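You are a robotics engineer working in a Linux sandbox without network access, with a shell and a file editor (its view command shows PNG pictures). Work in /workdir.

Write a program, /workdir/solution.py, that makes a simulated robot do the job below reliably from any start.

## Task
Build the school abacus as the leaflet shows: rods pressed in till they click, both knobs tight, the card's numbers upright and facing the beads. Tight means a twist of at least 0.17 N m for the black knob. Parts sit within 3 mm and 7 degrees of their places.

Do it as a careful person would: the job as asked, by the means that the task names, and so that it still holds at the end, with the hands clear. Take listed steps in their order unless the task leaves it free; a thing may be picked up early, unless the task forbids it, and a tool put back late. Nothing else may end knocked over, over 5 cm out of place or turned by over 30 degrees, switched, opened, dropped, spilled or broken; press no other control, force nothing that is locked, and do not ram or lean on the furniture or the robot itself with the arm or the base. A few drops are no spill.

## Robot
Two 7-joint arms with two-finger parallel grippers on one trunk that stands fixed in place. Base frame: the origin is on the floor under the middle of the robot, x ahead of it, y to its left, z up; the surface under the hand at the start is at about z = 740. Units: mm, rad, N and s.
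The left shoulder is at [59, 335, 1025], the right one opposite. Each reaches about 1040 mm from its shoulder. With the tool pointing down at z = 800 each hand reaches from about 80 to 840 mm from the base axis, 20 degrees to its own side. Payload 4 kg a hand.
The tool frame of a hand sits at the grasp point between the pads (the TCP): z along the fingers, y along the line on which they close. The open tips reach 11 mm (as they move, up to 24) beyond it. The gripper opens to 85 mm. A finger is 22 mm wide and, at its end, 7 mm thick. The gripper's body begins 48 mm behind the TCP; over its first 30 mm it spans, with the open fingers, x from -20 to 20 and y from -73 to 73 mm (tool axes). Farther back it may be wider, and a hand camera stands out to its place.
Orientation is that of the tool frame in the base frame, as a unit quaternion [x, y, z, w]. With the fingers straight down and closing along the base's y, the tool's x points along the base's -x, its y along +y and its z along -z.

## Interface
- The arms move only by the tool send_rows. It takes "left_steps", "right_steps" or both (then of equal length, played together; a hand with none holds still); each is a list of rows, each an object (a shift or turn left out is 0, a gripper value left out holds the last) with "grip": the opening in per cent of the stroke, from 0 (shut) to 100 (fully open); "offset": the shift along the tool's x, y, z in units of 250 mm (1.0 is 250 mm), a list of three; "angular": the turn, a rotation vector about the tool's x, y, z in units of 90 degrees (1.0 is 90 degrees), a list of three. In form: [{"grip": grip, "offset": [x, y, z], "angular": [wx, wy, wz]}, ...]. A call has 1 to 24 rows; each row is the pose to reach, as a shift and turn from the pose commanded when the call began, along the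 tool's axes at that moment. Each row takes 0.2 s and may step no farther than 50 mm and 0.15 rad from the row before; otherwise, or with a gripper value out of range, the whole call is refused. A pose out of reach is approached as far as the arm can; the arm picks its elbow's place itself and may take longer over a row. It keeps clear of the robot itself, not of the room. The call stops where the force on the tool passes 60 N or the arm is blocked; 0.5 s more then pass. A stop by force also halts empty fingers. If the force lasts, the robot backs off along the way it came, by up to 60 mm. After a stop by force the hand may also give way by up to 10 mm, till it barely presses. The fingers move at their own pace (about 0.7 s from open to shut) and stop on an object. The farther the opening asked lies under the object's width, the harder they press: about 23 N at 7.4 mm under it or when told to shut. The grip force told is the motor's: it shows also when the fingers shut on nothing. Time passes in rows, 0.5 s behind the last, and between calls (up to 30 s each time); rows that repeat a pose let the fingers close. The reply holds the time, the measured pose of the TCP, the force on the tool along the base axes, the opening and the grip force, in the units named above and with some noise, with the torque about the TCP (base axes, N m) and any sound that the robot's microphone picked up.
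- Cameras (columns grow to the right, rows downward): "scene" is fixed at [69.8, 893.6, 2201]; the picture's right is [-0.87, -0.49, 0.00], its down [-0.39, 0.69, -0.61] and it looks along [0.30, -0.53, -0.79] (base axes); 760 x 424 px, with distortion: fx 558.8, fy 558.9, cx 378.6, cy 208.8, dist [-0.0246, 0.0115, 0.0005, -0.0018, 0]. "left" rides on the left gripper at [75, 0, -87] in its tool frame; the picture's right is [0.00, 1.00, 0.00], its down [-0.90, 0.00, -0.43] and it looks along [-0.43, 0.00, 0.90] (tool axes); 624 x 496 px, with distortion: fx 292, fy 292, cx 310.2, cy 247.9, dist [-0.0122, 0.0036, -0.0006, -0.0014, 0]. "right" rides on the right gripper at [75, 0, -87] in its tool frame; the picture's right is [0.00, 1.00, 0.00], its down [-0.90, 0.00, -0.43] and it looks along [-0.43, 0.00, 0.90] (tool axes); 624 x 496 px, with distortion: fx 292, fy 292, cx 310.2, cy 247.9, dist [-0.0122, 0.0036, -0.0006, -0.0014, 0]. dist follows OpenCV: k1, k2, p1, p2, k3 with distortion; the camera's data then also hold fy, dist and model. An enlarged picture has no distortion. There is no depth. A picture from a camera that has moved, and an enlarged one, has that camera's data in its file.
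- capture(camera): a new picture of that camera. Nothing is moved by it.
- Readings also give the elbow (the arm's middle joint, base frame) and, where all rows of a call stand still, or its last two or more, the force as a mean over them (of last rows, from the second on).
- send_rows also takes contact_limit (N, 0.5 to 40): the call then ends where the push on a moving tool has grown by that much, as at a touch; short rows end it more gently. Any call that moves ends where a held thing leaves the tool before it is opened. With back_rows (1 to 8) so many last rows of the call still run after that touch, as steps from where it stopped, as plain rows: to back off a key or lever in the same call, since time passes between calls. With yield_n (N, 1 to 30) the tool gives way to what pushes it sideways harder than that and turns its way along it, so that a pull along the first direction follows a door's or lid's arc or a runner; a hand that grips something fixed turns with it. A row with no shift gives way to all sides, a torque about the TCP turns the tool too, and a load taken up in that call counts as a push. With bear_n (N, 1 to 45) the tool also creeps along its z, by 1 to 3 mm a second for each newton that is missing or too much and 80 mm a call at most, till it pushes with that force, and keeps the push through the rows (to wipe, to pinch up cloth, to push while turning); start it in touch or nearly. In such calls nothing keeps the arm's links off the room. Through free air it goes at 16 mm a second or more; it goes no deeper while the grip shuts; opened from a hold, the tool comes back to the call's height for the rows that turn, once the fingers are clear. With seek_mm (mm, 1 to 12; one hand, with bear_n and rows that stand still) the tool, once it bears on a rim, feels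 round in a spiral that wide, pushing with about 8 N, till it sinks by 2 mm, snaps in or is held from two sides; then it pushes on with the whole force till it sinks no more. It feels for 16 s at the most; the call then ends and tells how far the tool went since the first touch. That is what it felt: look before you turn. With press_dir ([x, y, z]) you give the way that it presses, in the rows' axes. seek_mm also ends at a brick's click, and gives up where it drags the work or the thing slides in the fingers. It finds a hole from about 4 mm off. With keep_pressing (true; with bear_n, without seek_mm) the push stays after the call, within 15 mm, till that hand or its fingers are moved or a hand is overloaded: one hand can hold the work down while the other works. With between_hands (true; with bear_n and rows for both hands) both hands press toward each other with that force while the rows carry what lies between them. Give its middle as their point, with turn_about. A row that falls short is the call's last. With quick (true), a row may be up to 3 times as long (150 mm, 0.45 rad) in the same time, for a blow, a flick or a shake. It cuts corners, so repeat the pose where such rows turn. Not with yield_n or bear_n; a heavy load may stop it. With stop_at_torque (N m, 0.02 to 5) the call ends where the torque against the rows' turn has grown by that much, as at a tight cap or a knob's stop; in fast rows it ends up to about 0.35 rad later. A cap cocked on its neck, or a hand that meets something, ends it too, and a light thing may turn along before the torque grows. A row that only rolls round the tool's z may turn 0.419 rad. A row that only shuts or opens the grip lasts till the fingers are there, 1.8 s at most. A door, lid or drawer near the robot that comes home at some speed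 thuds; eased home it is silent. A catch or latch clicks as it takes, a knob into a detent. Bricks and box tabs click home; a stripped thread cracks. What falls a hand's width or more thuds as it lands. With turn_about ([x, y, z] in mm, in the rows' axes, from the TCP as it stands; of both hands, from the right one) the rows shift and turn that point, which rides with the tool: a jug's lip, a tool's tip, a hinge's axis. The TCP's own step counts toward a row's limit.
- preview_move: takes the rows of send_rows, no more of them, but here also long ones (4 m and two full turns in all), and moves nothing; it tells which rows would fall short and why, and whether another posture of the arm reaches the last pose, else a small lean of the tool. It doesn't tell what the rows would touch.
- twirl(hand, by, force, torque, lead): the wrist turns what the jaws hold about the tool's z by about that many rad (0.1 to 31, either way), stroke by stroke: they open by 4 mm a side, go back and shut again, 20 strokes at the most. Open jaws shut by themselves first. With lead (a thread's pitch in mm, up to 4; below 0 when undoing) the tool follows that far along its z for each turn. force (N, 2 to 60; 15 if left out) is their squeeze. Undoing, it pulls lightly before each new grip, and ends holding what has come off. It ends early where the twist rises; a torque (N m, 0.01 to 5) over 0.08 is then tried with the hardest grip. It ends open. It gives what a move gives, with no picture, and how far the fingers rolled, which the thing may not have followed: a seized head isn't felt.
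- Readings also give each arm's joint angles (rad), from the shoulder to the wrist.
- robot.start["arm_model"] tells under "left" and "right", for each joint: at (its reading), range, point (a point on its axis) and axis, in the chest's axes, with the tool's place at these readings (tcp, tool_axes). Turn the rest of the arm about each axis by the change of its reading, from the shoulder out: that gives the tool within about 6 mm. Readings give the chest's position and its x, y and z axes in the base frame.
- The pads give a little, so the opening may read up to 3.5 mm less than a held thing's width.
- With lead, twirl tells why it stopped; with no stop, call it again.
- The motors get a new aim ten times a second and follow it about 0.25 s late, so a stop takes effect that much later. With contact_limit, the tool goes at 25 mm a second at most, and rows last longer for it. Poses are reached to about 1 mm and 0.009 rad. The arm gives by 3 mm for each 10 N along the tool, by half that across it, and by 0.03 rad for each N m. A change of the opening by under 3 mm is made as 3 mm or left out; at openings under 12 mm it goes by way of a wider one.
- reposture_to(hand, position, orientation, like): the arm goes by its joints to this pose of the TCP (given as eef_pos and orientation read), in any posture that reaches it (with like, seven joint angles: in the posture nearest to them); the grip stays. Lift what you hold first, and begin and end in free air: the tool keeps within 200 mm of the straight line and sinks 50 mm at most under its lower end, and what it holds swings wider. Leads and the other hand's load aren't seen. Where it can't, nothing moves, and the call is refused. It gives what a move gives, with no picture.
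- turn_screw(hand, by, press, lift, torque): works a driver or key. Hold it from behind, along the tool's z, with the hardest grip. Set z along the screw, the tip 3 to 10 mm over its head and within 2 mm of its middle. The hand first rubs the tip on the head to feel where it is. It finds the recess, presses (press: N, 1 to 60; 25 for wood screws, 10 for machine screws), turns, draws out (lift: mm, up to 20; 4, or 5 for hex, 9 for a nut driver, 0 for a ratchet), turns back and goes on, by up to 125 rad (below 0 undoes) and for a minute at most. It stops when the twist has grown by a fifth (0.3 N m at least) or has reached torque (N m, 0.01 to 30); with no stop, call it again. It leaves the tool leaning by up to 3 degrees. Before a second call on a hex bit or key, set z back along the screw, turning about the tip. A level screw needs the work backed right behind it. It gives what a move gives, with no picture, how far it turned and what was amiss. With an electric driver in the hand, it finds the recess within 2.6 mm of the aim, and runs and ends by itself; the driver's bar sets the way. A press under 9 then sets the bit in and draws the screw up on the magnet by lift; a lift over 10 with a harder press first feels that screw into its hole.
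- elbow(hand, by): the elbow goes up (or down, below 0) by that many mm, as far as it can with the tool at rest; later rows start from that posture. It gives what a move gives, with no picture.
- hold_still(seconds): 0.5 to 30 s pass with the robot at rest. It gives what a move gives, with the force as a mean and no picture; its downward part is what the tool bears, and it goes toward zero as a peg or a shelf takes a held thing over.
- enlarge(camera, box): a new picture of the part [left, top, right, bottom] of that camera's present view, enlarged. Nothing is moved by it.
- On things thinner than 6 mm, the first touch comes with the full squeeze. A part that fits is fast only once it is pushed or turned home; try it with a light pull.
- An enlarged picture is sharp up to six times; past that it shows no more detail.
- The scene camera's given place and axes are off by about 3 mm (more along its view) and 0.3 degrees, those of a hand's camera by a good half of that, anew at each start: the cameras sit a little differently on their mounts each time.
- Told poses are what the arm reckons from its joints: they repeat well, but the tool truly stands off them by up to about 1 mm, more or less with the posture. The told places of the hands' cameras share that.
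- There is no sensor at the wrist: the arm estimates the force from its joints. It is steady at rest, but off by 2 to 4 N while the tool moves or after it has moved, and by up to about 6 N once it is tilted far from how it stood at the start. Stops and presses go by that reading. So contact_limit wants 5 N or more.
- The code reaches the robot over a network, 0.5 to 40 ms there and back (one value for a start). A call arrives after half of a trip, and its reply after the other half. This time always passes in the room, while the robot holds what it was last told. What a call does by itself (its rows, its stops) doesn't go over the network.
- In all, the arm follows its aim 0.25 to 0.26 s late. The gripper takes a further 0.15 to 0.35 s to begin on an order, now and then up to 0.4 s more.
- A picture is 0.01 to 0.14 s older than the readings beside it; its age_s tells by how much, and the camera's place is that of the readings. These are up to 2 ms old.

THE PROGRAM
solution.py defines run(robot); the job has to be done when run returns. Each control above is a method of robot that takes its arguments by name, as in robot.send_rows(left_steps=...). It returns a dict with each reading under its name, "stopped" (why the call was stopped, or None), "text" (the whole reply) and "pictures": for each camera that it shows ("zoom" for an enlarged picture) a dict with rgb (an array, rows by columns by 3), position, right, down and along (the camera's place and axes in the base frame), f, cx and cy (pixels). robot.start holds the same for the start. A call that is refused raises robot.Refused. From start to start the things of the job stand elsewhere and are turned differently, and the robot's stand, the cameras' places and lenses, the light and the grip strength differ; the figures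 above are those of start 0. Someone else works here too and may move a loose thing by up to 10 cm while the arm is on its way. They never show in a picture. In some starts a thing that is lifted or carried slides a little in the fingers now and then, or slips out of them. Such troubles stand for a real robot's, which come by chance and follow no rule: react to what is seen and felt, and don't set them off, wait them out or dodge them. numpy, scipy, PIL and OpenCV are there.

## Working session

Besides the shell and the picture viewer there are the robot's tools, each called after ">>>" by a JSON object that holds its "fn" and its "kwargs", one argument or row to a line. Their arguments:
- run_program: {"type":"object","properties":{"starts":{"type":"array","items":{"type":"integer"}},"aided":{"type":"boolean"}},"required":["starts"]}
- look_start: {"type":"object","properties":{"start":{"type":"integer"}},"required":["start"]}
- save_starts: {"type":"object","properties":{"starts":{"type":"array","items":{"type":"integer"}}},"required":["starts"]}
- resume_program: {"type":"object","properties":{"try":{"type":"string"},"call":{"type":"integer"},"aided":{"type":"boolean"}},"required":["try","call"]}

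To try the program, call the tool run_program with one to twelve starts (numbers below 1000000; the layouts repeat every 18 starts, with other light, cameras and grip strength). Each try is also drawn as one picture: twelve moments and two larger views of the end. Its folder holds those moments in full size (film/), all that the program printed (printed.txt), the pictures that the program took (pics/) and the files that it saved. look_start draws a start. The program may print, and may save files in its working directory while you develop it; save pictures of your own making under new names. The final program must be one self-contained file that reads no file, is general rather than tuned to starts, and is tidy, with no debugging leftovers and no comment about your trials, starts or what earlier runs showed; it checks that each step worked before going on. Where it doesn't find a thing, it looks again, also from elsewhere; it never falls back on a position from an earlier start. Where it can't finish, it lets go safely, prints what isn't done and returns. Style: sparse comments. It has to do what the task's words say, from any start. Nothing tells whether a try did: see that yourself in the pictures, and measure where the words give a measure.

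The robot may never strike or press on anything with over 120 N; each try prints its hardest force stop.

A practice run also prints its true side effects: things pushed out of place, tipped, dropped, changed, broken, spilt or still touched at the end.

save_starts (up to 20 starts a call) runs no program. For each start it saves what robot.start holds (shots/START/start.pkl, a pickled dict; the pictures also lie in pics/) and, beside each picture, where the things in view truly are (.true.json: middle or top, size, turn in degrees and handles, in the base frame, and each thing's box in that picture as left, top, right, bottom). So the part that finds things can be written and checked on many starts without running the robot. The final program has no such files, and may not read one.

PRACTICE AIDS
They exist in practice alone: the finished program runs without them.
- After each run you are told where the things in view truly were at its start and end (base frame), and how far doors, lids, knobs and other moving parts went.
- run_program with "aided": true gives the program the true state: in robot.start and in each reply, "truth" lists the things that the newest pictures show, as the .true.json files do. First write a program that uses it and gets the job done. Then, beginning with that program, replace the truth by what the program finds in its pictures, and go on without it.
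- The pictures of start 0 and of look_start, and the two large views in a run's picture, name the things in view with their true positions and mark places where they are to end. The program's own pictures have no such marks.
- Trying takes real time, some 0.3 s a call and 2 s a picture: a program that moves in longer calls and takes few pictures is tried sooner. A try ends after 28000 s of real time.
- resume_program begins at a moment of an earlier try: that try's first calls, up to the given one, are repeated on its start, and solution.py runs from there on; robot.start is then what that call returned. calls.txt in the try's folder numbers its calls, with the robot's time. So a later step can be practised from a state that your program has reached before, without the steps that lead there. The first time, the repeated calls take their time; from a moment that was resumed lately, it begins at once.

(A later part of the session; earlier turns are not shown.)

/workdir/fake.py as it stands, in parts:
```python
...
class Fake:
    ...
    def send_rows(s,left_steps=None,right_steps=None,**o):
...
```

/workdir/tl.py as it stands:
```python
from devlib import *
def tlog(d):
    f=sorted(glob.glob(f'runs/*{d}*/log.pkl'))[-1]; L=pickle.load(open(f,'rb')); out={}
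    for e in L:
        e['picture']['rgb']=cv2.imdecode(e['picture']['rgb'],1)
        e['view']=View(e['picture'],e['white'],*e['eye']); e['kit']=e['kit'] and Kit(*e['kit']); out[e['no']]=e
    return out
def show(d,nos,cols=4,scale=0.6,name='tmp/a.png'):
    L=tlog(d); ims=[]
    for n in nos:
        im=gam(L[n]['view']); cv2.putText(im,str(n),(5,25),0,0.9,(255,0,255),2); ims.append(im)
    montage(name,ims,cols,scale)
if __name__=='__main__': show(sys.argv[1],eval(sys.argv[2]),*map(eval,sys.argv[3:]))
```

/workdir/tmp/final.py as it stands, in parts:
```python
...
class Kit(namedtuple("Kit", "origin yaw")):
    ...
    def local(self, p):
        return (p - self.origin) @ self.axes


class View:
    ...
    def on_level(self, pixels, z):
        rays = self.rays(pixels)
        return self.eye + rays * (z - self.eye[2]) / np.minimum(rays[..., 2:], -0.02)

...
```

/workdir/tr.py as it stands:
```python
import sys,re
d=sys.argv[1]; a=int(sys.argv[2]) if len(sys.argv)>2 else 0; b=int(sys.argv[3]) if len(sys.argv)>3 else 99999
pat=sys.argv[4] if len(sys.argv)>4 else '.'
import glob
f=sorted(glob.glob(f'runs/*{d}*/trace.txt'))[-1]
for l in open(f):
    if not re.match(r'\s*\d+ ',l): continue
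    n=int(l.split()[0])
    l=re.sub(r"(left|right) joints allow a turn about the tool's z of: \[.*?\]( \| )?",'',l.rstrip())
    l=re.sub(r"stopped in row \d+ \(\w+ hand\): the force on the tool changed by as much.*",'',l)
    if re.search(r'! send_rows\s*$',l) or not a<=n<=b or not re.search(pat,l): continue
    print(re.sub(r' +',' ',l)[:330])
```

View /workdir/tmp/b.png

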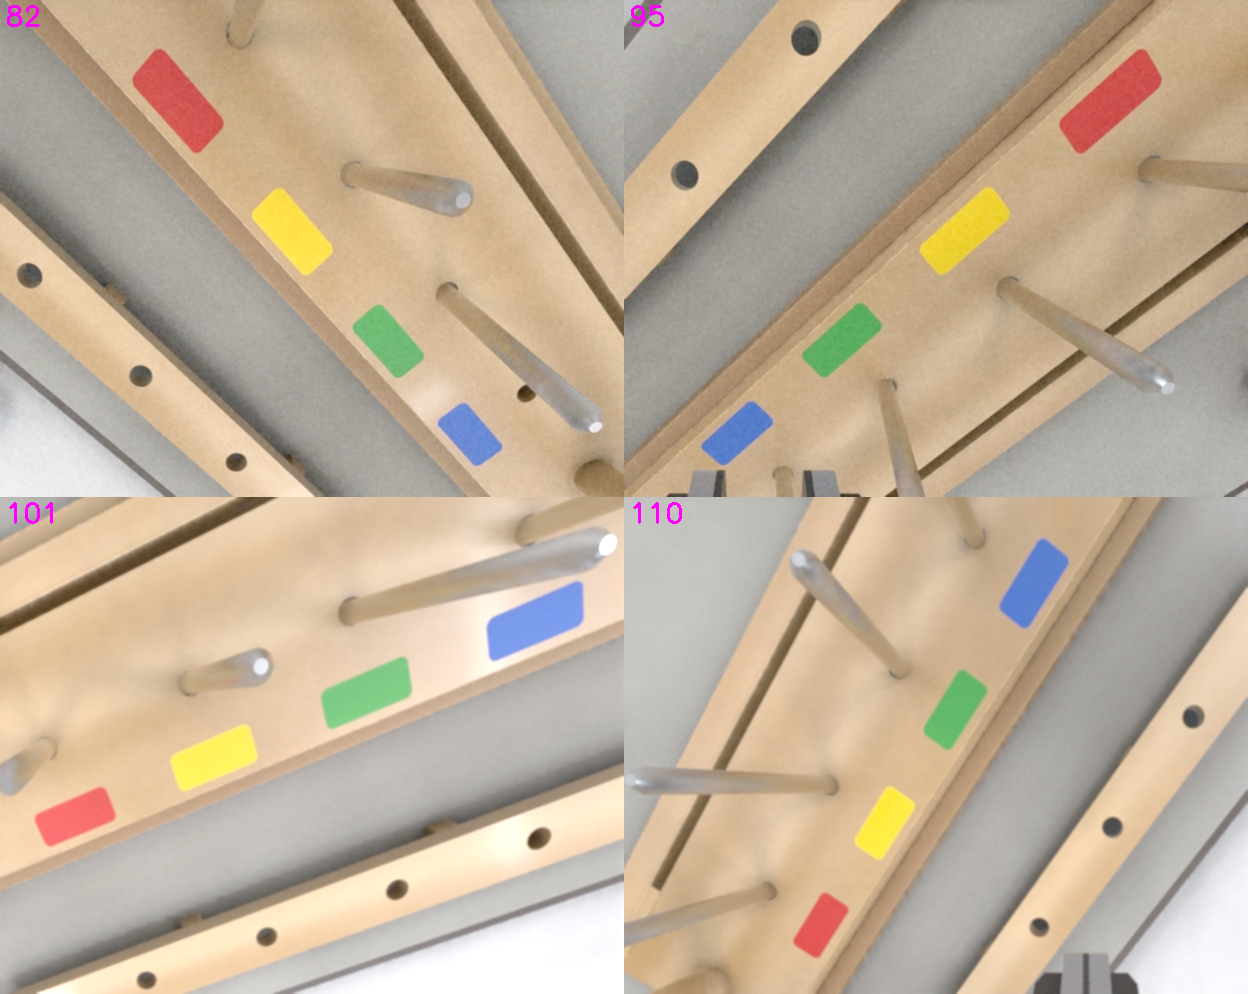

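```bash
cd /workdir; python - <<'E'
from tl import *
L=tlog('024_start95')
for n,pts in {82:[(463,200),(595,427)],95:[(1166-624,387)],101:[(261,666-497),(608,544-497)],110:[(800-624,561-497)]}.items():
    e=L[n]; v=e['view']; k=L[110]['kit']
    for p in pts: print(n,k.local(v.on_level(np.array(p,float),k.origin[2]+79)))
E
python tr.py 023_start73 60 140 | cut -c1-220 | head -70
```

```text
82 [ 1.83 24.78 79.  ]
82 [ -3.   -28.88  79.  ]
95 [ 1.87 24.9  79.  ]
101 [ 0.42 23.68 79.  ]
101 [ -4.   -30.28  79.  ]
110 [ -8.15 -32.13  79.  ]
 60 122 carry (45.0 -150.0 70.0) y90 l0 40.00
 61 126 carry (-0.0 -24.0 70.0) y90 l0 40.00
 62 128 feel_in 832.10 13 .
 65 137 lower = (0.1 -23.4 45.5) z819.6 (asked 816.1) F[-1.9 -0.6 4.8] gap6.1
 65 137 feel_in = (0.1 -23.4 45.5)
 66 139 grip = 17 -> 16.8 at (-0.0 -23.4 45.5) F[-0.6 -0.1 0.2]
 67 140 attempt standing the blue column's rod . blue
 69 144 orient = right [602.43 -59.2 774.1 ] 0.29
 70 148 take G[r c0.0 (-87.5 -339.7 36.0) y90 l0 hold[0. 0. 0.] gap26] . 34 26
 72 152 grip = 0 -> 6.1 at (-88.1 -339.1 35.8) F[-1.2 1.6 0.8]
 73 154 carry (45.0 -150.0 70.0) y90 l0 40.00
 74 158 carry (-0.0 -72.0 70.0) y90 l0 40.00
 75 160 feel_in 832.10 13 .
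 79 170 lower = (-0.1 -72.1 44.9) z819.0 (asked 816.1) F[-1.4 -0.2 6.1] gap6.1
 79 170 feel_in = (-0.1 -72.1 44.9)
 80 172 grip = 17 -> 16.8 at (-0.2 -72.1 45.0) F[ 0.3 -0.1 0.8]
 81 173 attempt pressing in the blue column's rod . blue
 83 175 orient = right [602.22 -59.33 774.1 ] 0.23
 88 186 put_back
 90 188 orient = right [602.75 -59.17 774.1 ] 0.28
 95 198 put_back
 97 202 orient = right [602.63 -58.95 774.1 ] 0.30
 102 212 put_back
 104 214 orient = right [602.8 -58.84 774.1 ] 0.27
 109 226 put_back
 111 228 orient = right [602.56 -58.76 774.1 ] 0.29
 116 238 put_back
 118 240 orient = right [602.86 -59.73 774.1 ] 0.23
 123 251 put_back
 125 253 orient = right [602.78 -59.75 774.1 ] 0.19
 130 263 put_back
 132 265 orient = right [602.88 -59.94 774.1 ] 0.20
 137 276 put_back
 137 276 XX attempt Trouble("pressing in the blue column's rod did not come off")
```

```bash
cd /workdir; cp solution.py old/v24/solution_dev.py; cat > solution.py <<'E'
def run(robot):
    side='left'
    def show(r):
        print(r[side+'_eef_pos'], r[side+'_contact_force'], r[side+'_finger_gap'], r[side+'_grasp_force'], [l for l in r['text'].splitlines() if l.startswith(('heard','stopped'))])
    show(robot.start)
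    for limit in (12, 20, 30):
        r=robot.send_rows(**{side+'_steps':[{'offset':[0,0,1.5*k/250]} for k in range(1,11)]},contact_limit=limit); show(r)
        if 'snap' in r['text']: break
    r=robot.hold_still(seconds=0.5); show(r)
    r=robot.send_rows(**{side+'_steps':[{'grip':20}]}); show(r)
E
grep -n "def press\|def stand" -A22 old/v1[0-2]/f_job.py 2>/dev/null | head -80; ls old
```

```text
b_vision2.py
b_vision3.py
src_016
v23
v24
```

>>> {"fn": "resume_program", "kwargs": {
  "try": "024_start95",
  "call": 42
}}

```text
start 95: the program ran to its end; ended at 90 s after 3 calls; force stops 0; side effects: none; picture: runs/025_start95/film.png
truly, at the start (base frame, mm): red bead middle [657.0, 223.0, 759.0], turned -155.0 degrees; red bead middle [709.0, 447.0, 753.0], turned -83.0 degrees; red bead middle [472.0, 327.0, 759.0], turned -169.0 degrees; yellow bead middle [566.0, 535.0, 753.0], turned 178.0 degrees; yellow bead middle [544.0, 320.0, 759.0], turned -5.0 degrees; green bead middle [698.0, 530.0, 752.0], turned -120.0 degrees; green bead middle [639.0, 502.0, 759.0], turned 107.0 degrees; green bead middle [398.0, 313.0, 747.0], turned 99.0 degrees; green bead middle [639.0, 351.0, 759.0], turned -26.0 degrees; blue bead middle [388.0, 202.0, 747.0], turned -61.0 degrees; blue bead middle [514.0, 532.0, 752.0], turned 107.0 degrees; top rail middle [460.0, 140.0, 765.0], turned -90.0 degrees; number card middle [643.0, -130.0, 814.0], turned -90.0 degrees; steel rod middle [466.0, -61.0, 798.0], turned -90.0 degrees; steel rod middle [466.0, -107.0, 798.0], turned -90.0 degrees; steel rod middle [466.0, -154.0, 798.0], turned -90.0 degrees
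truly, at the end (base frame, mm): red bead middle [657.0, 223.0, 759.0], turned -155.0 degrees; red bead middle [709.0, 447.0, 753.0], turned -83.0 degrees; red bead middle [472.0, 327.0, 759.0], turned -169.0 degrees; yellow bead middle [566.0, 535.0, 753.0], turned 178.0 degrees; yellow bead middle [544.0, 320.0, 759.0], turned -5.0 degrees; green bead middle [698.0, 530.0, 752.0], turned -120.0 degrees; green bead middle [639.0, 502.0, 759.0], turned 107.0 degrees; green bead middle [398.0, 313.0, 747.0], turned 99.0 degrees; green bead middle [639.0, 351.0, 759.0], turned -26.0 degrees; blue bead middle [388.0, 202.0, 747.0], turned -61.0 degrees; blue bead middle [514.0, 532.0, 752.0], turned 107.0 degrees; top rail middle [460.0, 140.0, 765.0], turned -90.0 degrees; number card middle [643.0, -130.0, 814.0], turned -90.0 degrees; steel rod middle [466.0, -107.0, 798.0], turned -90.0 degrees; steel rod middle [466.0, -154.0, 798.0], turned -90.0 degrees; steel rod middle [466.0, -201.0, 798.0], turned -90.0 degrees
[552.5, 210.0, 819.3] [-0.3, -1.8, 2.4] 5.9 19.3 []
[551.5, 210.2, 817.2] [-1.4, -1.1, -3.8] 5.9 19.4 ['heard: snap', "stopped in row 6 (left hand): the force on the tool changed by as much as was asked; the commanded pose now lies on the row's line, as far along as the tool got"]
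[551.8, 210.3, 817.4] [-0.2, -1.0, -5.2] 5.9 19.0 []
[551.8, 210.2, 818.4] [-0.2, -1.2, -3.1] 16.6 0.1 []
```

```bash
cd /workdir; cat > solution.py <<'E'
import numpy as np
from scipy.spatial.transform import Rotation
def run(robot):
    side='left' if robot.start['left_finger_gap']<8 else 'right'
    def show(r):
        print(r[side+'_eef_pos'], r[side+'_contact_force'], r[side+'_finger_gap'], r[side+'_grasp_force'], [l[:30] for l in r['text'].splitlines() if l.startswith(('heard','stopped'))])
    show(robot.start)
    down=Rotation.from_quat(robot.start[side+'_orientation']).as_matrix().T@[0,0,-1]
    for limit in (12, 20, 30):
        r=robot.send_rows(**{side+'_steps':[{'offset':(down*1.5*k/250).tolist()} for k in range(1,11)]},contact_limit=limit); show(r)
        if 'snap' in r['text']: break
    r=robot.hold_still(seconds=0.5); show(r)
    r=robot.send_rows(**{side+'_steps':[{'grip':20}]}); show(r)
E
```

```text
(no output)
```

>>> {"fn": "resume_program", "kwargs": {
  "try": "024_start95",
  "call": 77
}}

```text
start 95: the program ran to its end; ended at 164 s after 3 calls; force stops 0; side effects: none; picture: runs/026_start95/film.png
truly, at the start (base frame, mm): red bead middle [657.0, 223.0, 759.0], turned -155.0 degrees; red bead middle [709.0, 447.0, 753.0], turned -83.0 degrees; red bead middle [472.0, 327.0, 759.0], turned -169.0 degrees; yellow bead middle [566.0, 535.0, 753.0], turned 178.0 degrees; yellow bead middle [544.0, 320.0, 759.0], turned -5.0 degrees; green bead middle [698.0, 530.0, 752.0], turned -120.0 degrees; green bead middle [639.0, 502.0, 759.0], turned 107.0 degrees; green bead middle [398.0, 313.0, 747.0], turned 99.0 degrees; green bead middle [639.0, 351.0, 759.0], turned -26.0 degrees; blue bead middle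 [388.0, 202.0, 747.0], turned -61.0 degrees; blue bead middle [514.0, 532.0, 752.0], turned 107.0 degrees; top rail middle [460.0, 140.0, 765.0], turned -90.0 degrees; number card middle [643.0, -130.0, 814.0], turned -90.0 degrees; steel rod middle [466.0, -61.0, 798.0], turned -90.0 degrees; steel rod middle [466.0, -107.0, 798.0], turned -90.0 degrees; steel rod middle [466.0, -154.0, 798.0], turned -90.0 degrees
truly, at the end (base frame, mm): red bead middle [657.0, 223.0, 759.0], turned -155.0 degrees; red bead middle [709.0, 447.0, 753.0], turned -82.0 degrees; yellow bead middle [566.0, 535.0, 753.0], turned 178.0 degrees; green bead middle [698.0, 530.0, 752.0], turned -120.0 degrees; green bead middle [639.0, 502.0, 759.0], turned 107.0 degrees; green bead middle [398.0, 313.0, 747.0], turned 99.0 degrees; blue bead middle [388.0, 202.0, 747.0], turned -61.0 degrees; blue bead middle [514.0, 532.0, 752.0], turned 107.0 degrees; top rail middle [460.0, 140.0, 765.0], turned -90.0 degrees; number card middle [644.0, -130.0, 814.0], turned -90.0 degrees; steel rod middle [552.0, 212.0, 807.0], turned -90.0 degrees; steel rod middle [552.0, 164.0, 807.0], turned -90.0 degrees; steel rod middle [466.0, -201.0, 798.0], turned -90.0 degrees; black knob middle [378.0, -115.0, 749.0], turned -144.0 degrees; black knob middle [598.0, -196.0, 761.0], turned 18.0 degrees; abacus base middle [559.0, 140.0, 808.0], turned -90.0 degrees
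[551.4, 114.9, 819.1] [-3.0, 0.8, 2.6] 5.9 19.3 []
[551.1, 114.8, 809.2] [-5.2, 1.4, 11.6] 5.9 19.3 ['heard: snap']
[551.1, 114.7, 809.2] [-5.1, 1.3, 11.3] 5.9 19.5 []
[551.0, 114.8, 809.1] [-1.3, 0.2, -2.5] 16.6 0.0 []
```

>>> {"fn": "resume_program", "kwargs": {
  "try": "024_start96",
  "call": 48
}}

```text
start 96: the program ran to its end; ended at 98 s after 3 calls; force stops 0; side effects: none; picture: runs/027_start96/film.png
truly, at the start (base frame, mm): red bead middle [606.0, 497.0, 759.0], turned 81.0 degrees; red bead middle [771.0, 492.0, 747.0], turned -155.0 degrees; red bead middle [527.0, 558.0, 747.0], turned 63.0 degrees; yellow bead middle [448.0, 466.0, 747.0], turned 68.0 degrees; yellow bead middle [733.0, 117.0, 759.0], turned -175.0 degrees; green bead middle [768.0, 363.0, 747.0], turned -169.0 degrees; green bead middle [708.0, 481.0, 759.0], turned 11.0 degrees; green bead middle [737.0, 216.0, 759.0], turned -162.0 degrees; green bead middle [458.0, 367.0, 753.0], turned -77.0 degrees; blue bead middle [459.0, 325.0, 752.0], turned -40.0 degrees; blue bead middle [654.0, 374.0, 759.0], turned 96.0 degrees; top rail middle [510.0, 140.0, 765.0], turned -90.0 degrees; number card middle [693.0, -130.0, 814.0], turned -90.0 degrees; steel rod middle [516.0, -61.0, 798.0], turned -90.0 degrees; steel rod middle [516.0, -107.0, 798.0], turned -90.0 degrees; steel rod middle [516.0, -154.0, 798.0], turned -90.0 degrees
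truly, at the end (base frame, mm): red bead middle [606.0, 497.0, 759.0], turned 81.0 degrees; red bead middle [771.0, 492.0, 747.0], turned -155.0 degrees; red bead middle [527.0, 558.0, 747.0], turned 63.0 degrees; yellow bead middle [448.0, 466.0, 747.0], turned 68.0 degrees; yellow bead middle [733.0, 117.0, 759.0], turned -175.0 degrees; green bead middle [768.0, 363.0, 747.0], turned -169.0 degrees; green bead middle [708.0, 481.0, 759.0], turned 11.0 degrees; green bead middle [737.0, 216.0, 759.0], turned -162.0 degrees; green bead middle [458.0, 367.0, 753.0], turned -77.0 degrees; blue bead middle [459.0, 325.0, 752.0], turned -40.0 degrees; blue bead middle [654.0, 374.0, 759.0], turned 96.0 degrees; top rail middle [510.0, 140.0, 765.0], turned -90.0 degrees; number card middle [693.0, -130.0, 814.0], turned -90.0 degrees; steel rod middle [602.0, 211.0, 806.0], turned -60.0 degrees; steel rod middle [516.0, -107.0, 798.0], turned -90.0 degrees; black knob middle [658.0, -200.0, 761.0], turned 78.0 degrees
[601.2, 211.0, 843.3] [-1.6, 0.4, 6.3] 6.1 24.4 []
[600.4, 212.9, 841.0] [-1.8, 1.8, 2.4] 6.1 25.0 ['heard: snap', 'stopped in row 7 (left hand): ']
[600.5, 212.8, 841.0] [-2.1, 2.6, 2.4] 6.1 25.4 []
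[601.2, 210.7, 840.8] [-1.0, -0.3, 1.0] 16.6 0.1 []
```

>>> {"fn": "resume_program", "kwargs": {
  "try": "023_start73",
  "call": 79
}}

```text
start 73: the program ran to its end; ended at 175 s after 3 calls; force stops 0; side effects: none; picture: runs/028_start73/film.png
truly, at the start (base frame, mm): red bead middle [548.0, 156.0, 759.0], turned -8.0 degrees; red bead middle [781.0, 230.0, 747.0], turned -179.0 degrees; red bead middle [485.0, 365.0, 747.0], turned -101.0 degrees; yellow bead middle [599.0, 346.0, 747.0], turned 136.0 degrees; yellow bead middle [496.0, 175.0, 759.0], turned 156.0 degrees; green bead middle [731.0, 313.0, 759.0], turned -148.0 degrees; green bead middle [492.0, 292.0, 759.0], turned -46.0 degrees; green bead middle [650.0, 366.0, 747.0], turned -119.0 degrees; green bead middle [721.0, 63.0, 759.0], turned 87.0 degrees; blue bead middle [720.0, -68.0, 759.0], turned -62.0 degrees; blue bead middle [690.0, 154.0, 759.0], turned -23.0 degrees; top rail middle [510.0, -60.0, 765.0], turned -90.0 degrees; number card middle [693.0, -330.0, 814.0], turned -90.0 degrees; steel rod middle [517.0, -261.0, 798.0], turned -90.0 degrees; steel rod middle [517.0, -307.0, 798.0], turned -90.0 degrees; steel rod middle [517.0, -354.0, 798.0], turned -90.0 degrees
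truly, at the end (base frame, mm): red bead middle [548.0, 156.0, 759.0], turned -8.0 degrees; red bead middle [781.0, 230.0, 747.0], turned -179.0 degrees; red bead middle [485.0, 365.0, 747.0], turned -101.0 degrees; yellow bead middle [599.0, 346.0, 747.0], turned 136.0 degrees; yellow bead middle [496.0, 175.0, 759.0], turned 156.0 degrees; green bead middle [731.0, 313.0, 759.0], turned -148.0 degrees; green bead middle [492.0, 292.0, 759.0], turned -46.0 degrees; green bead middle [650.0, 366.0, 747.0], turned -119.0 degrees; green bead middle [721.0, 63.0, 759.0], turned 87.0 degrees; blue bead middle [720.0, -68.0, 759.0], turned -62.0 degrees; blue bead middle [690.0, 154.0, 759.0], turned -23.0 degrees; top rail middle [510.0, -60.0, 765.0], turned -90.0 degrees; number card middle [694.0, -330.0, 814.0], turned -90.0 degrees; steel rod middle [602.0, 12.0, 807.0], turned -88.0 degrees; steel rod middle [603.0, -37.0, 807.0], turned -90.0 degrees; steel rod middle [603.0, -85.0, 807.0], turned -90.0 degrees
[602.8, -130.9, 818.9] [-1.4, -0.2, 6.1] 6.1 27.4 []
[602.3, -130.1, 814.2] [-2.1, 3.3, -1.3] 6.1 26.7 ['heard: snap', 'stopped in row 8 (right hand):']
[602.3, -130.1, 814.2] [-2.2, 3.5, -1.8] 6.1 27.4 []
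[603.1, -131.6, 815.4] [-0.1, 0.3, 0.4] 16.8 0.1 []
```

```bash
cd /workdir; python tr.py 024_start101 277 345 | cut -c1-260; grep -n "thud\|heard" runs/024_start101/trace.txt | cut -c1-200 | grep -v snap
```

```text
 277 493 attempt pressing in the red column's rod . red
 277 493 attempt threading red bead 1 . red 1
 277 493 inspect l red(-152.4 180.3 -20.0)
 280 500 WRIST left [-0.36 0.43 -0.52 2.4 0.24 0.23 0.64] (-248.0 224.9 44.0)
 281 500 fit_thing pic279 -> red(-153.9 179.7 -27.0) t0/0
 283 506 track pic283 -> . 0.04 d=[7.6 3.3 0. ]
 283 506 put_back
 284 508 WRIST left [ 0.63 0.56 0.3 2.15 0.09 0.05 -0.48] (-84.4 147.8 46.7)
 285 508 count_beads pic285 -> 0
 285 508 survey -160 200
 287 510 survey 60 200
 289 512 survey 60 -200
 292 519 survey -160 -200
 294 522 survey_table = red(-166.6 132.3 -21.2) yellow(-143.6 286.1 -21.2) green(-3.7 259.2 -21.2) green(-116.8 397.9 -21.2) blue(-69.4 313.6 -21.2) blue(-158.9 84.2 -21.2) red(130.9 352.3 -21.2) red(114.9 64.4 -21.2) yellow(148.6 14.1 -21.2) green(115.5 144.4
 294 522 inspect l red(130.9 352.3 -21.2)
 299 534 fit_thing pic297 -> red(125.7 351.1 -15.0) t0/0
 301 540 orient = left [602.83 39.54 773.68] -0.22
 303 545 track pic303 -> . 0.50 d=[-0.9 -0.6 0. ]
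 303 545 take G[l c0.7 (125.9 350.7 2.3) y-105 l0 hold[ 0. 0. 17.3] gap38] . 25
 305 548 grip = 0 -> 27.6 at (125.5 350.9 3.0) F[-0.7 -1.1 1.2]
 306 549 carry (-0.0 72.0 115.3) y-105 l0
 307 553 feel_in 875.98 14 .
 309 557 lower = (0.2 71.7 85.8) z859.5 (asked 859.0) F[-0.2 -0.6 0.8] gap27.6
 309 557 feel_in = (0.2 71.7 85.8)
 310 560 lower = (0.2 71.8 34.0) z807.7 (asked 807.7) F[ 0. -1.4 1.5] gap27.6
 311 562 grip = 36 -> 36.0 at (0.1 71.8 34.1) F[ 0.1 -1.6 1.7]
 314 566 count_beads pic314 -> 1
 314 566 attempt threading red bead 2 . red 2
 314 566 inspect l red(-167.9 131.8 -20.0)
 318 570 fit_thing pic316 -> red(-168.3 129.4 -27.0) t0/0
 320 575 track pic320 -> . 0.54 d=[0.2 0.2 0. ]
 320 575 take G[l c0.1 (-168.3 129.4 -9.7) y-45 l0 hold[ 0. 0. 17.3] gap38] . 25
 322 578 grip = 0 -> 27.6 at (-168.0 129.2 -9.3) F[-0.8 -1.2 1.5]
 323 580 carry (-0.0 72.0 115.3) y-45 l0
 324 582 ! send_rows heard: thud | stopped in row 7 (left hand): the held thing left the tool; the commanded pose is now the measured one
 324 582 XX carry Dropped('the part has slipped out of the fingers')
 324 582 put_back
 325 583 ! send_rows heard: thud, thud
 325 583 grip = 38 -> 38.0 at (-90.1 102.8 117.4) F[-0.8 -0.8 -0.2]
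 328 586 count_beads pic328 -> 1
 328 586 survey -160 200
 330 589 survey 60 200
 332 592 survey 60 -200
 335 599 survey -160 -200
 337 602 survey_table = green(-3.9 259.4 -21.2) green(-117.0 398.2 -21.2) blue(-69.6 313.9 -21.2) blue(-159.1 84.4 -21.2) red(114.8 64.7 -21.2) yellow(148.5 14.5 -21.2) green(115.3 144.7 -21.2) green(190.4 310.2 -21.2) knob(130.0 -238.0 -20.0) knob(130.0 -262.
 337 602 inspect l red(114.8 64.7 -21.2)
 342 612 fit_thing pic340 -> red(113.8 67.6 -15.0) t0/0
 344 617 orient = left [603.23 39.5 773.68] -0.24
34:  35    64      ! send_rows right joints allow a turn about the tool's z of: [4.189, -2.967] | heard: thud | stopped in row 12 (right hand): the held thing left the tool; the commanded pose is now 
433: 324   582      ! send_rows left joints allow a turn about the tool's z of: [3.491, -4.363] | heard: thud | stopped in row 7 (left hand): the held thing left the tool; the commanded pose is now th
436: 325   583      ! send_rows left joints allow a turn about the tool's z of: [3.491, -4.363] | heard: thud, thud
```

```bash
cd /workdir; python tr.py 024_start101 28 214 | grep -v " lower = " | cut -c1-260; python tr.py 024_start101 60 176 ' lower = ' | cut -c1-100 | head -30
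```

```text
 28 48 survey_table = red(-149.3 180.4 -21.2) green(-2.6 259.0 -21.2) green(-113.3 398.1 -21.2) blue(-68.1 313.7 -21.2) blue(-158.2 84.5 -21.2) red(132.3 351.8 -21.2) red(115.6 63.9 -21.2) yellow(149.1 13.6 -21.2) green(116.4 143.9 -21.2) green(191.9 309.2 -21
 28 48 attempt standing the red column's rod . red
 30 51 find_holder pic30 -> K(-88.0 -269.9 4.0) 0.31
 31 55 take G[r c0.7 (-87.3 -199.9 36.0) y90 l10 hold[0. 0. 0.] gap26] . 34 26
 33 60 grip = 0 -> 6.0 at (-87.6 -199.8 36.1) F[-1.4 0.3 2.2]
 34 61 carry (45.0 -150.0 70.0) y45 l10 40.00
 35 64 ! send_rows heard: thud | stopped in row 12 (right hand): the held thing left the tool; the commanded pose is now the measured one
 35 64 XX carry Dropped('the part has slipped out of the fingers')
 35 64 put_back
 36 65 grip = 26 -> 26.0 at (28.0 -156.9 176.3) F[-2. 1.5 1.4]
 39 69 orient = right [601.92 40.34 774.91] 0.24
 40 72 take G[r c0.7 (-87.4 -199.7 36.0) y90 l10 hold[0. 0. 0.] gap26] . 34 26
 42 77 grip = 0 -> 0.0 at (-87.5 -199.8 36.0) F[0.2 1.2 1.2]
 43 78 grip = 26 -> 26.0 at (-87.5 -199.8 36.1) F[0.1 1.1 1.3]
 44 79 XX take Missed('the grip missed')
 44 79 put_back
 44 79 survey -160 200
 47 86 survey 60 200
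 49 88 survey 60 -200
 52 94 survey -160 -200
 54 96 survey_table = red(-149.8 180.5 -21.2) yellow(-143.0 290.4 -21.2) green(-3.2 259.3 -21.2) green(-114.1 398.2 -21.2) blue(-68.8 313.8 -21.2) blue(-158.6 84.5 -21.2) red(131.6 352.2 -21.2) red(117.2 62.3 -21.2) yellow(150.8 14.0 -21.2) green(117.9 144.3 -
 56 98 spot_rods pic56 rod(34.5 -184.4 -20.0) t90/173 rod(128.3 -156.9 -20.0) t90/24
 61 106 WRIST right [ 0.6 0.59 0.18 2.03 -0.45 0.1 0.29] (-67.6 -151.6 46.8)
 62 106 spot_rods pic58 rod(37.9 -184.8 -20.0) t90/174 rod(112.3 -136.8 -20.0) t90/57
 62 106 spot_rods pic60 rod(40.4 -187.5 -20.0) t90/175 rod(97.6 -191.5 -20.0) t90/129
 62 106 spot_rods pic62 rod(39.8 -187.0 -20.0) t90/176
 62 106 fit_rod pic58 -> rod(38.5 -186.1 -19.0) t90/175
 62 106 find_rod = rod(38.5 -186.1 -19.0) t90/175
 64 114 orient = right [601.54 39.84 774.91] 0.25
 66 121 WRIST right [ 0.96 0.82 0.68 1.96 1.39 -0.12 1.06] (4.3 -182.4 32.6)
 66 121 take G[r c5.1 (3.8 -182.5 2.8) y175 l-35 hold[-15.6 0. 39. ] gap13] . 25
 68 124 grip = 0 -> 6.0 at (4.2 -183.2 3.2) F[-1.8 1.8 0.8]
 69 125 carry (6.3 50.3 93.2) y105 l55 40.00
 71 132 feel_in 856.09 13 .
 175 268 XX feel_in Trouble('the part does not go in')
 175 268 put_back
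 175 268 carry (3.8 -182.5 17.8) y175 l-35 0.00
 176 274 WRIST right [0.62 0.68 0.17 1.94 1.5 0.23 1.09] (2.3 -182.8 53.0)
 179 278 grip = 13 -> 12.8 at (3.3 -183.3 3.5) F[0.7 0.6 4.7]
 180 279 WRIST right [0.62 0.72 0.18 1.95 1.72 0.22 0.88] (3.4 -182.6 34.0)
 180 279 survey -160 200
 183 287 survey 60 200
 185 289 survey 60 -200
 188 297 survey -160 -200
 190 300 survey_table = red(-149.4 181.0 -21.2) yellow(-142.5 288.9 -21.2) green(-2.8 259.8 -21.2) green(-115.6 398.7 -21.2) blue(-68.3 314.3 -21.2) blue(-158.2 85.1 -21.2) red(132.0 352.7 -21.2) red(117.6 62.8 -21.2) yellow(149.2 14.5 -21.2) green(118.3 144.8
 192 301 spot_rods pic192 rod(33.5 -185.7 -20.0) t90/175 rod(134.1 -157.0 -20.0) t90/22
 198 310 spot_rods pic194 rod(33.2 -185.0 -20.0) t90/175 rod(100.2 -131.5 -20.0) t90/71
 198 310 spot_rods pic196 rod(35.9 -189.0 -20.0) t90/177 rod(112.6 -204.7 -20.0) t90/134
 198 310 spot_rods pic198 rod(32.1 -185.9 -20.0) t90/175
 198 310 fit_rod pic194 -> rod(33.0 -186.3 -19.0) t90/176
 198 310 find_rod = rod(33.0 -186.3 -19.0) t90/176
 201 324 orient = left [602.44 39.37 773.68] -0.22
 203 332 take G[l c2.2 (-1.5 -182.9 2.8) y-184 l-35 hold[-16.4 -0. 38. ] gap18] . 25
 205 335 grip = 0 -> 5.6 at (-2.1 -184.2 4.4) F[ 0.9 -2.1 1.4]
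 206 336 carry (-18.8 61.1 93.2) y30 l55 40.00
 208 346 feel_in 854.85 13 .
 211 355 ! send_rows heard: snap | 
 212 356 feel_in = (-19.8 60.6 67.7)
 213 358 grip = 17 -> 16.8 at (-19.9 60.7 67.8) F[ 1. -1. -2.3]
 214 359 attempt standing the yellow column's rod . yellow
 75 142 lower = (6.4 50.8 78.7) z853.6 (asked 840.1) F[-2.3 0.3 2.5] gap6.0
 79 148 lower = (12.9 51.8 78.7) z853.6 (asked 840.1) F[-1.8 -0.6 2.3] gap6.0
 83 153 lower = (6.2 49.7 78.4) z853.3 (asked 837.6) F[-0.7 1.3 0.4] gap6.0
 87 158 lower = (6.1 51.6 78.0) z852.9 (asked 837.6) F[-0.4 2.9 0.2] gap6.0
 91 163 lower = (7.8 50.1 78.2) z853.1 (asked 837.6) F[-0.8 2.1 1.1] gap6.0
 95 168 lower = (5.6 49.2 77.8) z852.7 (asked 837.6) F[1.2 1.6 1.7] gap6.0
 99 172 lower = (6.9 51.9 77.5) z852.4 (asked 837.6) F[1. 2.1 1.6] gap6.0
 103 177 lower = (5.2 50.4 77.5) z852.4 (asked 837.6) F[-1.4 1.1 3.6] gap6.0
 107 182 lower = (7.8 49.1 77.3) z852.2 (asked 837.6) F[-2.1 0.6 3.4] gap6.0
 111 187 lower = (5.8 48.0 77.4) z852.3 (asked 837.6) F[-0.2 0.2 4.3] gap6.0
 115 192 lower = (6.8 53.6 76.8) z851.7 (asked 837.6) F[-0.6 0.5 0.2] gap6.0
 119 197 lower = (5.1 51.6 76.8) z851.7 (asked 837.6) F[-0.7 2.3 2. ] gap6.0
 123 202 lower = (7.8 48.0 76.5) z851.4 (asked 837.6) F[-0.4 1.4 2.9] gap6.0
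 127 207 lower = (5.9 52.8 76.2) z851.1 (asked 837.6) F[-0.6 1.3 1.2] gap6.0
 131 212 lower = (8.1 51.1 76.3) z851.2 (asked 837.6) F[-1.8 2.1 1.6] gap6.0
 135 217 lower = (5.1 49.8 75.9) z850.8 (asked 837.6) F[-2.3 2.1 1.3] gap6.0
 139 222 lower = (9.1 49.4 76.0) z850.9 (asked 837.6) F[-1.1 0.4 3.2] gap6.0
 143 227 lower = (4.0 49.9 75.6) z850.5 (asked 837.6) F[-2. 0.3 3.2] gap6.0
 147 232 lower = (8.7 52.3 75.2) z850.1 (asked 837.6) F[-1.9 1.8 3.2] gap6.0
 151 238 lower = (4.8 50.0 75.2) z850.1 (asked 837.6) F[-1.8 2.5 1.7] gap6.0
 155 243 lower = (8.3 48.6 74.9) z849.8 (asked 837.6) F[-2.8 3.3 3.4] gap6.0
 159 248 lower = (6.3 47.7 74.5) z849.4 (asked 837.6) F[-1.7 1.2 2.8] gap6.0
 163 253 lower = (7.1 53.1 74.4) z849.3 (asked 837.6) F[-1.6 1.4 1.9] gap6.0
 167 258 lower = (4.8 53.1 74.4) z849.3 (asked 837.6) F[-0.9 1. 3.9] gap6.0
 171 263 lower = (7.4 47.4 73.9) z848.8 (asked 837.6) F[-1.4 0.3 1.5] gap6.0
 175 268 lower = (5.3 54.1 73.5) z848.4 (asked 837.6) F[-1.1 -1.5 2.4] gap6.0
```

```bash
cd /workdir; for f in runs/0{1,2}*/trace.txt; do grep -Hn -B6 -A3 "XX carry Dropped\|XX feel_in Dropped\|XX take Dropped" $f | grep "take G\|XX\|grip = [1-9]\|carry (" | sed -e 's/runs\///; s/\/trace.txt//; s/  */ /g' | cut -c1-150; done 2>/dev/null | tail -90; cat exp_drop.py
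```

```text
021_start38-41- 38 72 grip = 26 -> 25.9 at (-28.7 -18.5 175.5) F[ 0.4 0.4 -2.4]
021_start40-34- 35 67 carry (-0.0 72.0 70.0) y-90 l0 40.00
021_start40:39: 37 71 XX carry Dropped('on purpose')
021_start40-41- 38 72 grip = 26 -> 26.1 at (-19.0 11.4 176.7) F[-1.2 -1.6 -0.7]
021_start43-35- 36 75 carry (-0.0 72.0 70.0) y-90 l0 40.00
021_start43:40: 38 78 XX carry Dropped('on purpose')
021_start43-42- 39 79 grip = 26 -> 26.0 at (-85.6 -200.0 175.9) F[-0.9 0.5 -0.4]
022_start54-79- 62 119 carry (45.0 -150.0 70.0) y90 l0 40.00
022_start54:81: 63 121 XX carry Dropped('the part has slipped out of the fingers')
022_start54-84- 64 123 grip = 26 -> 26.0 at (35.9 -159.7 175.5) F[1.9 0.8 0.6]
022_start57-33- 34 60 carry (45.0 -150.0 70.0) y90 l10 40.00
022_start57:38: 36 63 XX carry Dropped('on purpose')
022_start57-41- 37 64 grip = 26 -> 25.9 at (-59.7 -189.4 176.1) F[ 2.1 -0.3 1.5]
022_start57-74- 58 110 carry (45.0 -150.0 70.0) y90 l0 40.00
022_start57:79: 60 113 XX carry Dropped('on purpose')
022_start57-82- 61 115 grip = 26 -> 25.9 at (18.5 -169.6 175.1) F[ 0.7 0.5 -0.5]
022_start57-191- 134 271 carry (45.0 -150.0 70.0) y90 l0 40.00
022_start57:196: 136 276 XX carry Dropped('on purpose')
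022_start57-199- 137 277 grip = 26 -> 25.9 at (44.9 -149.6 110.7) F[ 0.8 -0.4 -0.4]
022_start57-236- 164 331 take G[r c2.0 (46.8 -162.8 2.3) y104 l-10 hold[-40.2 -0. 30. ] gap18] . 25
022_start57:241: 167 335 XX take Dropped('the part has slipped out of the fingers')
022_start57-244- 168 336 grip = 18 -> 18.1 at (47.0 -162.9 23.8) F[-0.1 1. -0.4]
022_start57-292- 206 412 take G[r c4.6 (45.2 -164.0 2.9) y-75 l15 hold[38.6 0. 34.3] gap13] . 25
022_start57:297: 209 416 XX take Dropped('the part has slipped out of the fingers')
022_start57-300- 210 417 grip = 13 -> 12.9 at (45.4 -163.1 24.4) F[ 0.4 0. -0.9]
022_start58-34- 35 64 carry (-0.0 72.0 70.0) y-90 l0 40.00
022_start58:39: 37 68 XX carry Dropped('on purpose')
022_start58-41- 38 69 grip = 26 -> 26.1 at (-36.7 -49.0 175.6) F[-0.1 -2.5 -2.2]
022_start59-80- 63 122 carry (45.0 -150.0 70.0) y-90 l0 40.00
022_start59:85: 65 126 XX carry Dropped('on purpose')
022_start59-88- 66 128 grip = 26 -> 26.1 at (44.9 -150.0 109.7) F[-2.7 -1.6 1. ]
022_start59-178- 130 272 carry (45.0 -150.0 70.0) y90 l0 40.00
022_start59:183: 132 275 XX carry Dropped('on purpose')
022_start59-186- 133 276 grip = 26 -> 26.1 at (-65.7 -312.2 175.3) F[ 0.5 -1. -0.5]
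022_start60-34- 35 63 carry (-0.0 72.0 70.0) y-90 l0 40.00
022_start60:39: 37 68 XX carry Dropped('on purpose')
022_start60-41- 38 69 grip = 26 -> 25.8 at (-46.9 -79.0 175.9) F[-0.9 0.2 -1.6]
022_start64-36- 36 65 carry (0.0 72.0 70.0) y-90 l0 40.00
022_start64:41: 38 68 XX carry Dropped('on purpose')
022_start64-43- 39 69 grip = 26 -> 25.9 at (5.3 40.3 109.7) F[ 0. -1.1 -0.5]
022_start64:220: 175 259 XX feel_in Dropped('the part has slipped out of the fingers')
022_start64-222- 176 260 grip = 13 -> 12.8 at (-15.6 57.2 72.0) F[-1.3 1.3 -0.3]
022_start64-285- 220 347 carry (45.0 -150.0 70.0) y-90 l0 40.00
022_start64:290: 222 351 XX carry Dropped('on purpose')
022_start64-293- 223 352 grip = 26 -> 25.9 at (45.2 -149.7 109.2) F[ 0.1 -1.5 -0.4]
022_start64-385- 287 489 carry (0.0 -24.0 70.0) y90 l0 40.00
022_start64:390: 289 493 XX carry Dropped('on purpose')
022_start64-392- 290 494 grip = 26 -> 25.9 at (0.6 -23.9 109.8) F[ 0.5 -1.6 1. ]
022_start65-60- 53 106 carry (45.0 -150.0 70.0) y90 l10 40.00
022_start65:65: 55 109 XX carry Dropped('on purpose')
022_start65-68- 56 111 grip = 26 -> 26.1 at (-6.8 -189.0 175.5) F[-0.7 0.5 0.5]
022_start65-162- 125 267 carry (-0.0 -24.0 70.0) y90 l0 40.00
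022_start65:167: 127 270 XX carry Dropped('on purpose')
022_start65-169- 128 271 grip = 26 -> 26.1 at (22.2 -86.8 116.8) F[-1.5 -0.3 0.3]
022_start65-243- 178 364 carry (-22.2 -18.1 81.2) y-15 l55 40.00
022_start65:245: 179 366 XX carry Dropped('the part has slipped out of the fingers')
022_start65-247- 180 367 grip = 18 -> 18.2 at (7.4 -277.0 140.7) F[-1.5 0.5 0.1]
022_start65-614- 435 857 carry (-5.8 -24.0 117.6) y0 l20
022_start65:616: 436 859 XX carry Dropped('the part has slipped out of the fingers')
022_start65-619- 437 861 grip = 38 -> 38.0 at (112.5 185.9 119.6) F[ 0.3 -1.8 0.9]
022_start65-647- 461 905 carry (0.0 -24.0 115.3) y-105 l0
022_start65:649: 462 907 XX carry Dropped('the part has slipped out of the fingers')
022_start65-652- 463 909 grip = 38 -> 38.0 at (42.6 52.7 117.7) F[ 1. -2.7 0.8]
022_start65-680- 487 954 carry (0.0 -24.0 115.3) y0 l0
022_start65:682: 488 956 XX carry Dropped('the part has slipped out of the fingers')
022_start65-685- 489 958 grip = 36 -> 36.0 at (12.4 -3.5 117.2) F[ 0.8 -0.2 -1.2]
022_start67-35- 34 60 carry (45.0 -150.0 70.0) y90 l0 40.00
022_start67:40: 36 63 XX carry Dropped('on purpose')
022_start67-43- 37 64 grip = 26 -> 25.9 at (18.7 -160.2 175.8) F[-1.2 -1.7 0. ]
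022_start67-157- 114 234 carry (45.0 -150.0 70.0) y90 l0 40.00
022_start67:162: 116 238 XX carry Dropped('on purpose')
022_start67-165- 117 240 grip = 26 -> 25.9 at (7.0 -204.8 176.2) F[-1.2 -0.8 0.4]
023_start75-503- 354 740 carry (0.0 -72.0 115.3) y60 l0
023_start75:505: 355 741 XX carry Dropped('the part has slipped out of the fingers')
023_start75-508- 356 742 grip = 38 -> 38.0 at (-80.2 161.7 116.9) F[-0.4 -2. -2.9]
023_start76-468- 324 634 carry (0.0 0.0 122.0) y-90 l0 15
023_start76:470: 325 635 XX carry Dropped('the part has slipped out of the fingers')
023_start76-472- 326 636 grip = 40 -> 40.0 at (-92.0 0.0 114.6) F[ 0.9 -1.7 -0.9]
023_start78-675- 474 1052 carry (-105.7 8.5 28.2) y15 l20
023_start78:677: 475 1054 XX carry Dropped('the part has slipped out of the fingers')
023_start78-680- 476 1056 grip = 33 -> 32.9 at (-4.4 -218.6 120.8) F[1.6 0.9 0. ]
024_start101-33- 34 61 carry (45.0 -150.0 70.0) y45 l10 40.00
024_start101:35: 35 64 XX carry Dropped('the part has slipped out of the fingers')
024_start101-38- 36 65 grip = 26 -> 26.0 at (28.0 -156.9 176.3) F[-2. 1.5 1.4]
024_start101-432- 323 580 carry (-0.0 72.0 115.3) y-45 l0
024_start101:434: 324 582 XX carry Dropped('the part has slipped out of the fingers')
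024_start101-437- 325 583 grip = 38 -> 38.0 at (-90.1 102.8 117.4) F[-0.8 -0.8 -0.2]
024_start97-58- 51 109 carry (44.7 -150.2 70.0) y45 l10 40.00
024_start97:60: 52 112 XX carry Dropped('the part has slipped out of the fingers')
024_start97-63- 53 113 grip = 26 -> 26.0 at (44.5 -149.9 175.8) F[-1.1 -0.3 -0.6]


_c0=Job.carry; _done=set()
def _carry(s,goal,slide=0.0):
    arm=s.held.grasp.arm
    if s.held.socket==26 and len(s.rods) not in _done and (len(s.rods)+int(s.kit.origin[0]*1000))%2 and (abs(s.kit.local(goal.p)[0])<20 or np.random.default_rng(int(s.kit.origin[1]*1000)%9973+len(s.rods)).random()<0.5):
        _done.add(len(s.rods)); rng=np.random.default_rng(int(abs(s.kit.origin[0]*1000))+len(s.rods))
        load=s.held.load; load=np.concatenate([load,load-slide*arm.aim_axes[2]])
        stops=[arm.aim]+s.way(arm,shifted(goal,slide*UP),load,None)
        path=[p for a,b in zip(stops,stops[1:]) for p in between(a,b,35,0.125)[1:]]
        k=int(rng.integers(1,len(path)+1)); rows=[arm.row(p,None if j<k-2 else 14) for j,p in enumerate(path[:k+2])]
        arm.read(s.robot.send_rows(**{arm.side+'_steps':rows[:24]})); arm.resync(); arm.grip(0); _w('DROPPED',k,len(path),_loc(arm.p))
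        raise Dropped('on purpose')
    return _c0(s,goal,slide)
Job.carry=_carry
_t0=Job.take
def _take(s,grasp,*a):
    _t0(s,grasp,*a)
Job.take=_take
_f0=Job.feel_in
def _feel(s,*a):
    arm=s.held.grasp.arm; r=s.robot.capture(camera=arm.side); T=[t for t in r.get('truth',[]) if 'rod' in t['name']]
    p=arm.p+arm.axes@s.held.grasp.hold
    T=[t for t in T if np.linalg.norm(p-t['centre'])<30]
    _w('HELD',[(np.round(t['centre']-p,1),t['tilt'],t['foot_top_z']) for t in T])
    return _f0(s,*a)
Job.feel_in=_feel
```

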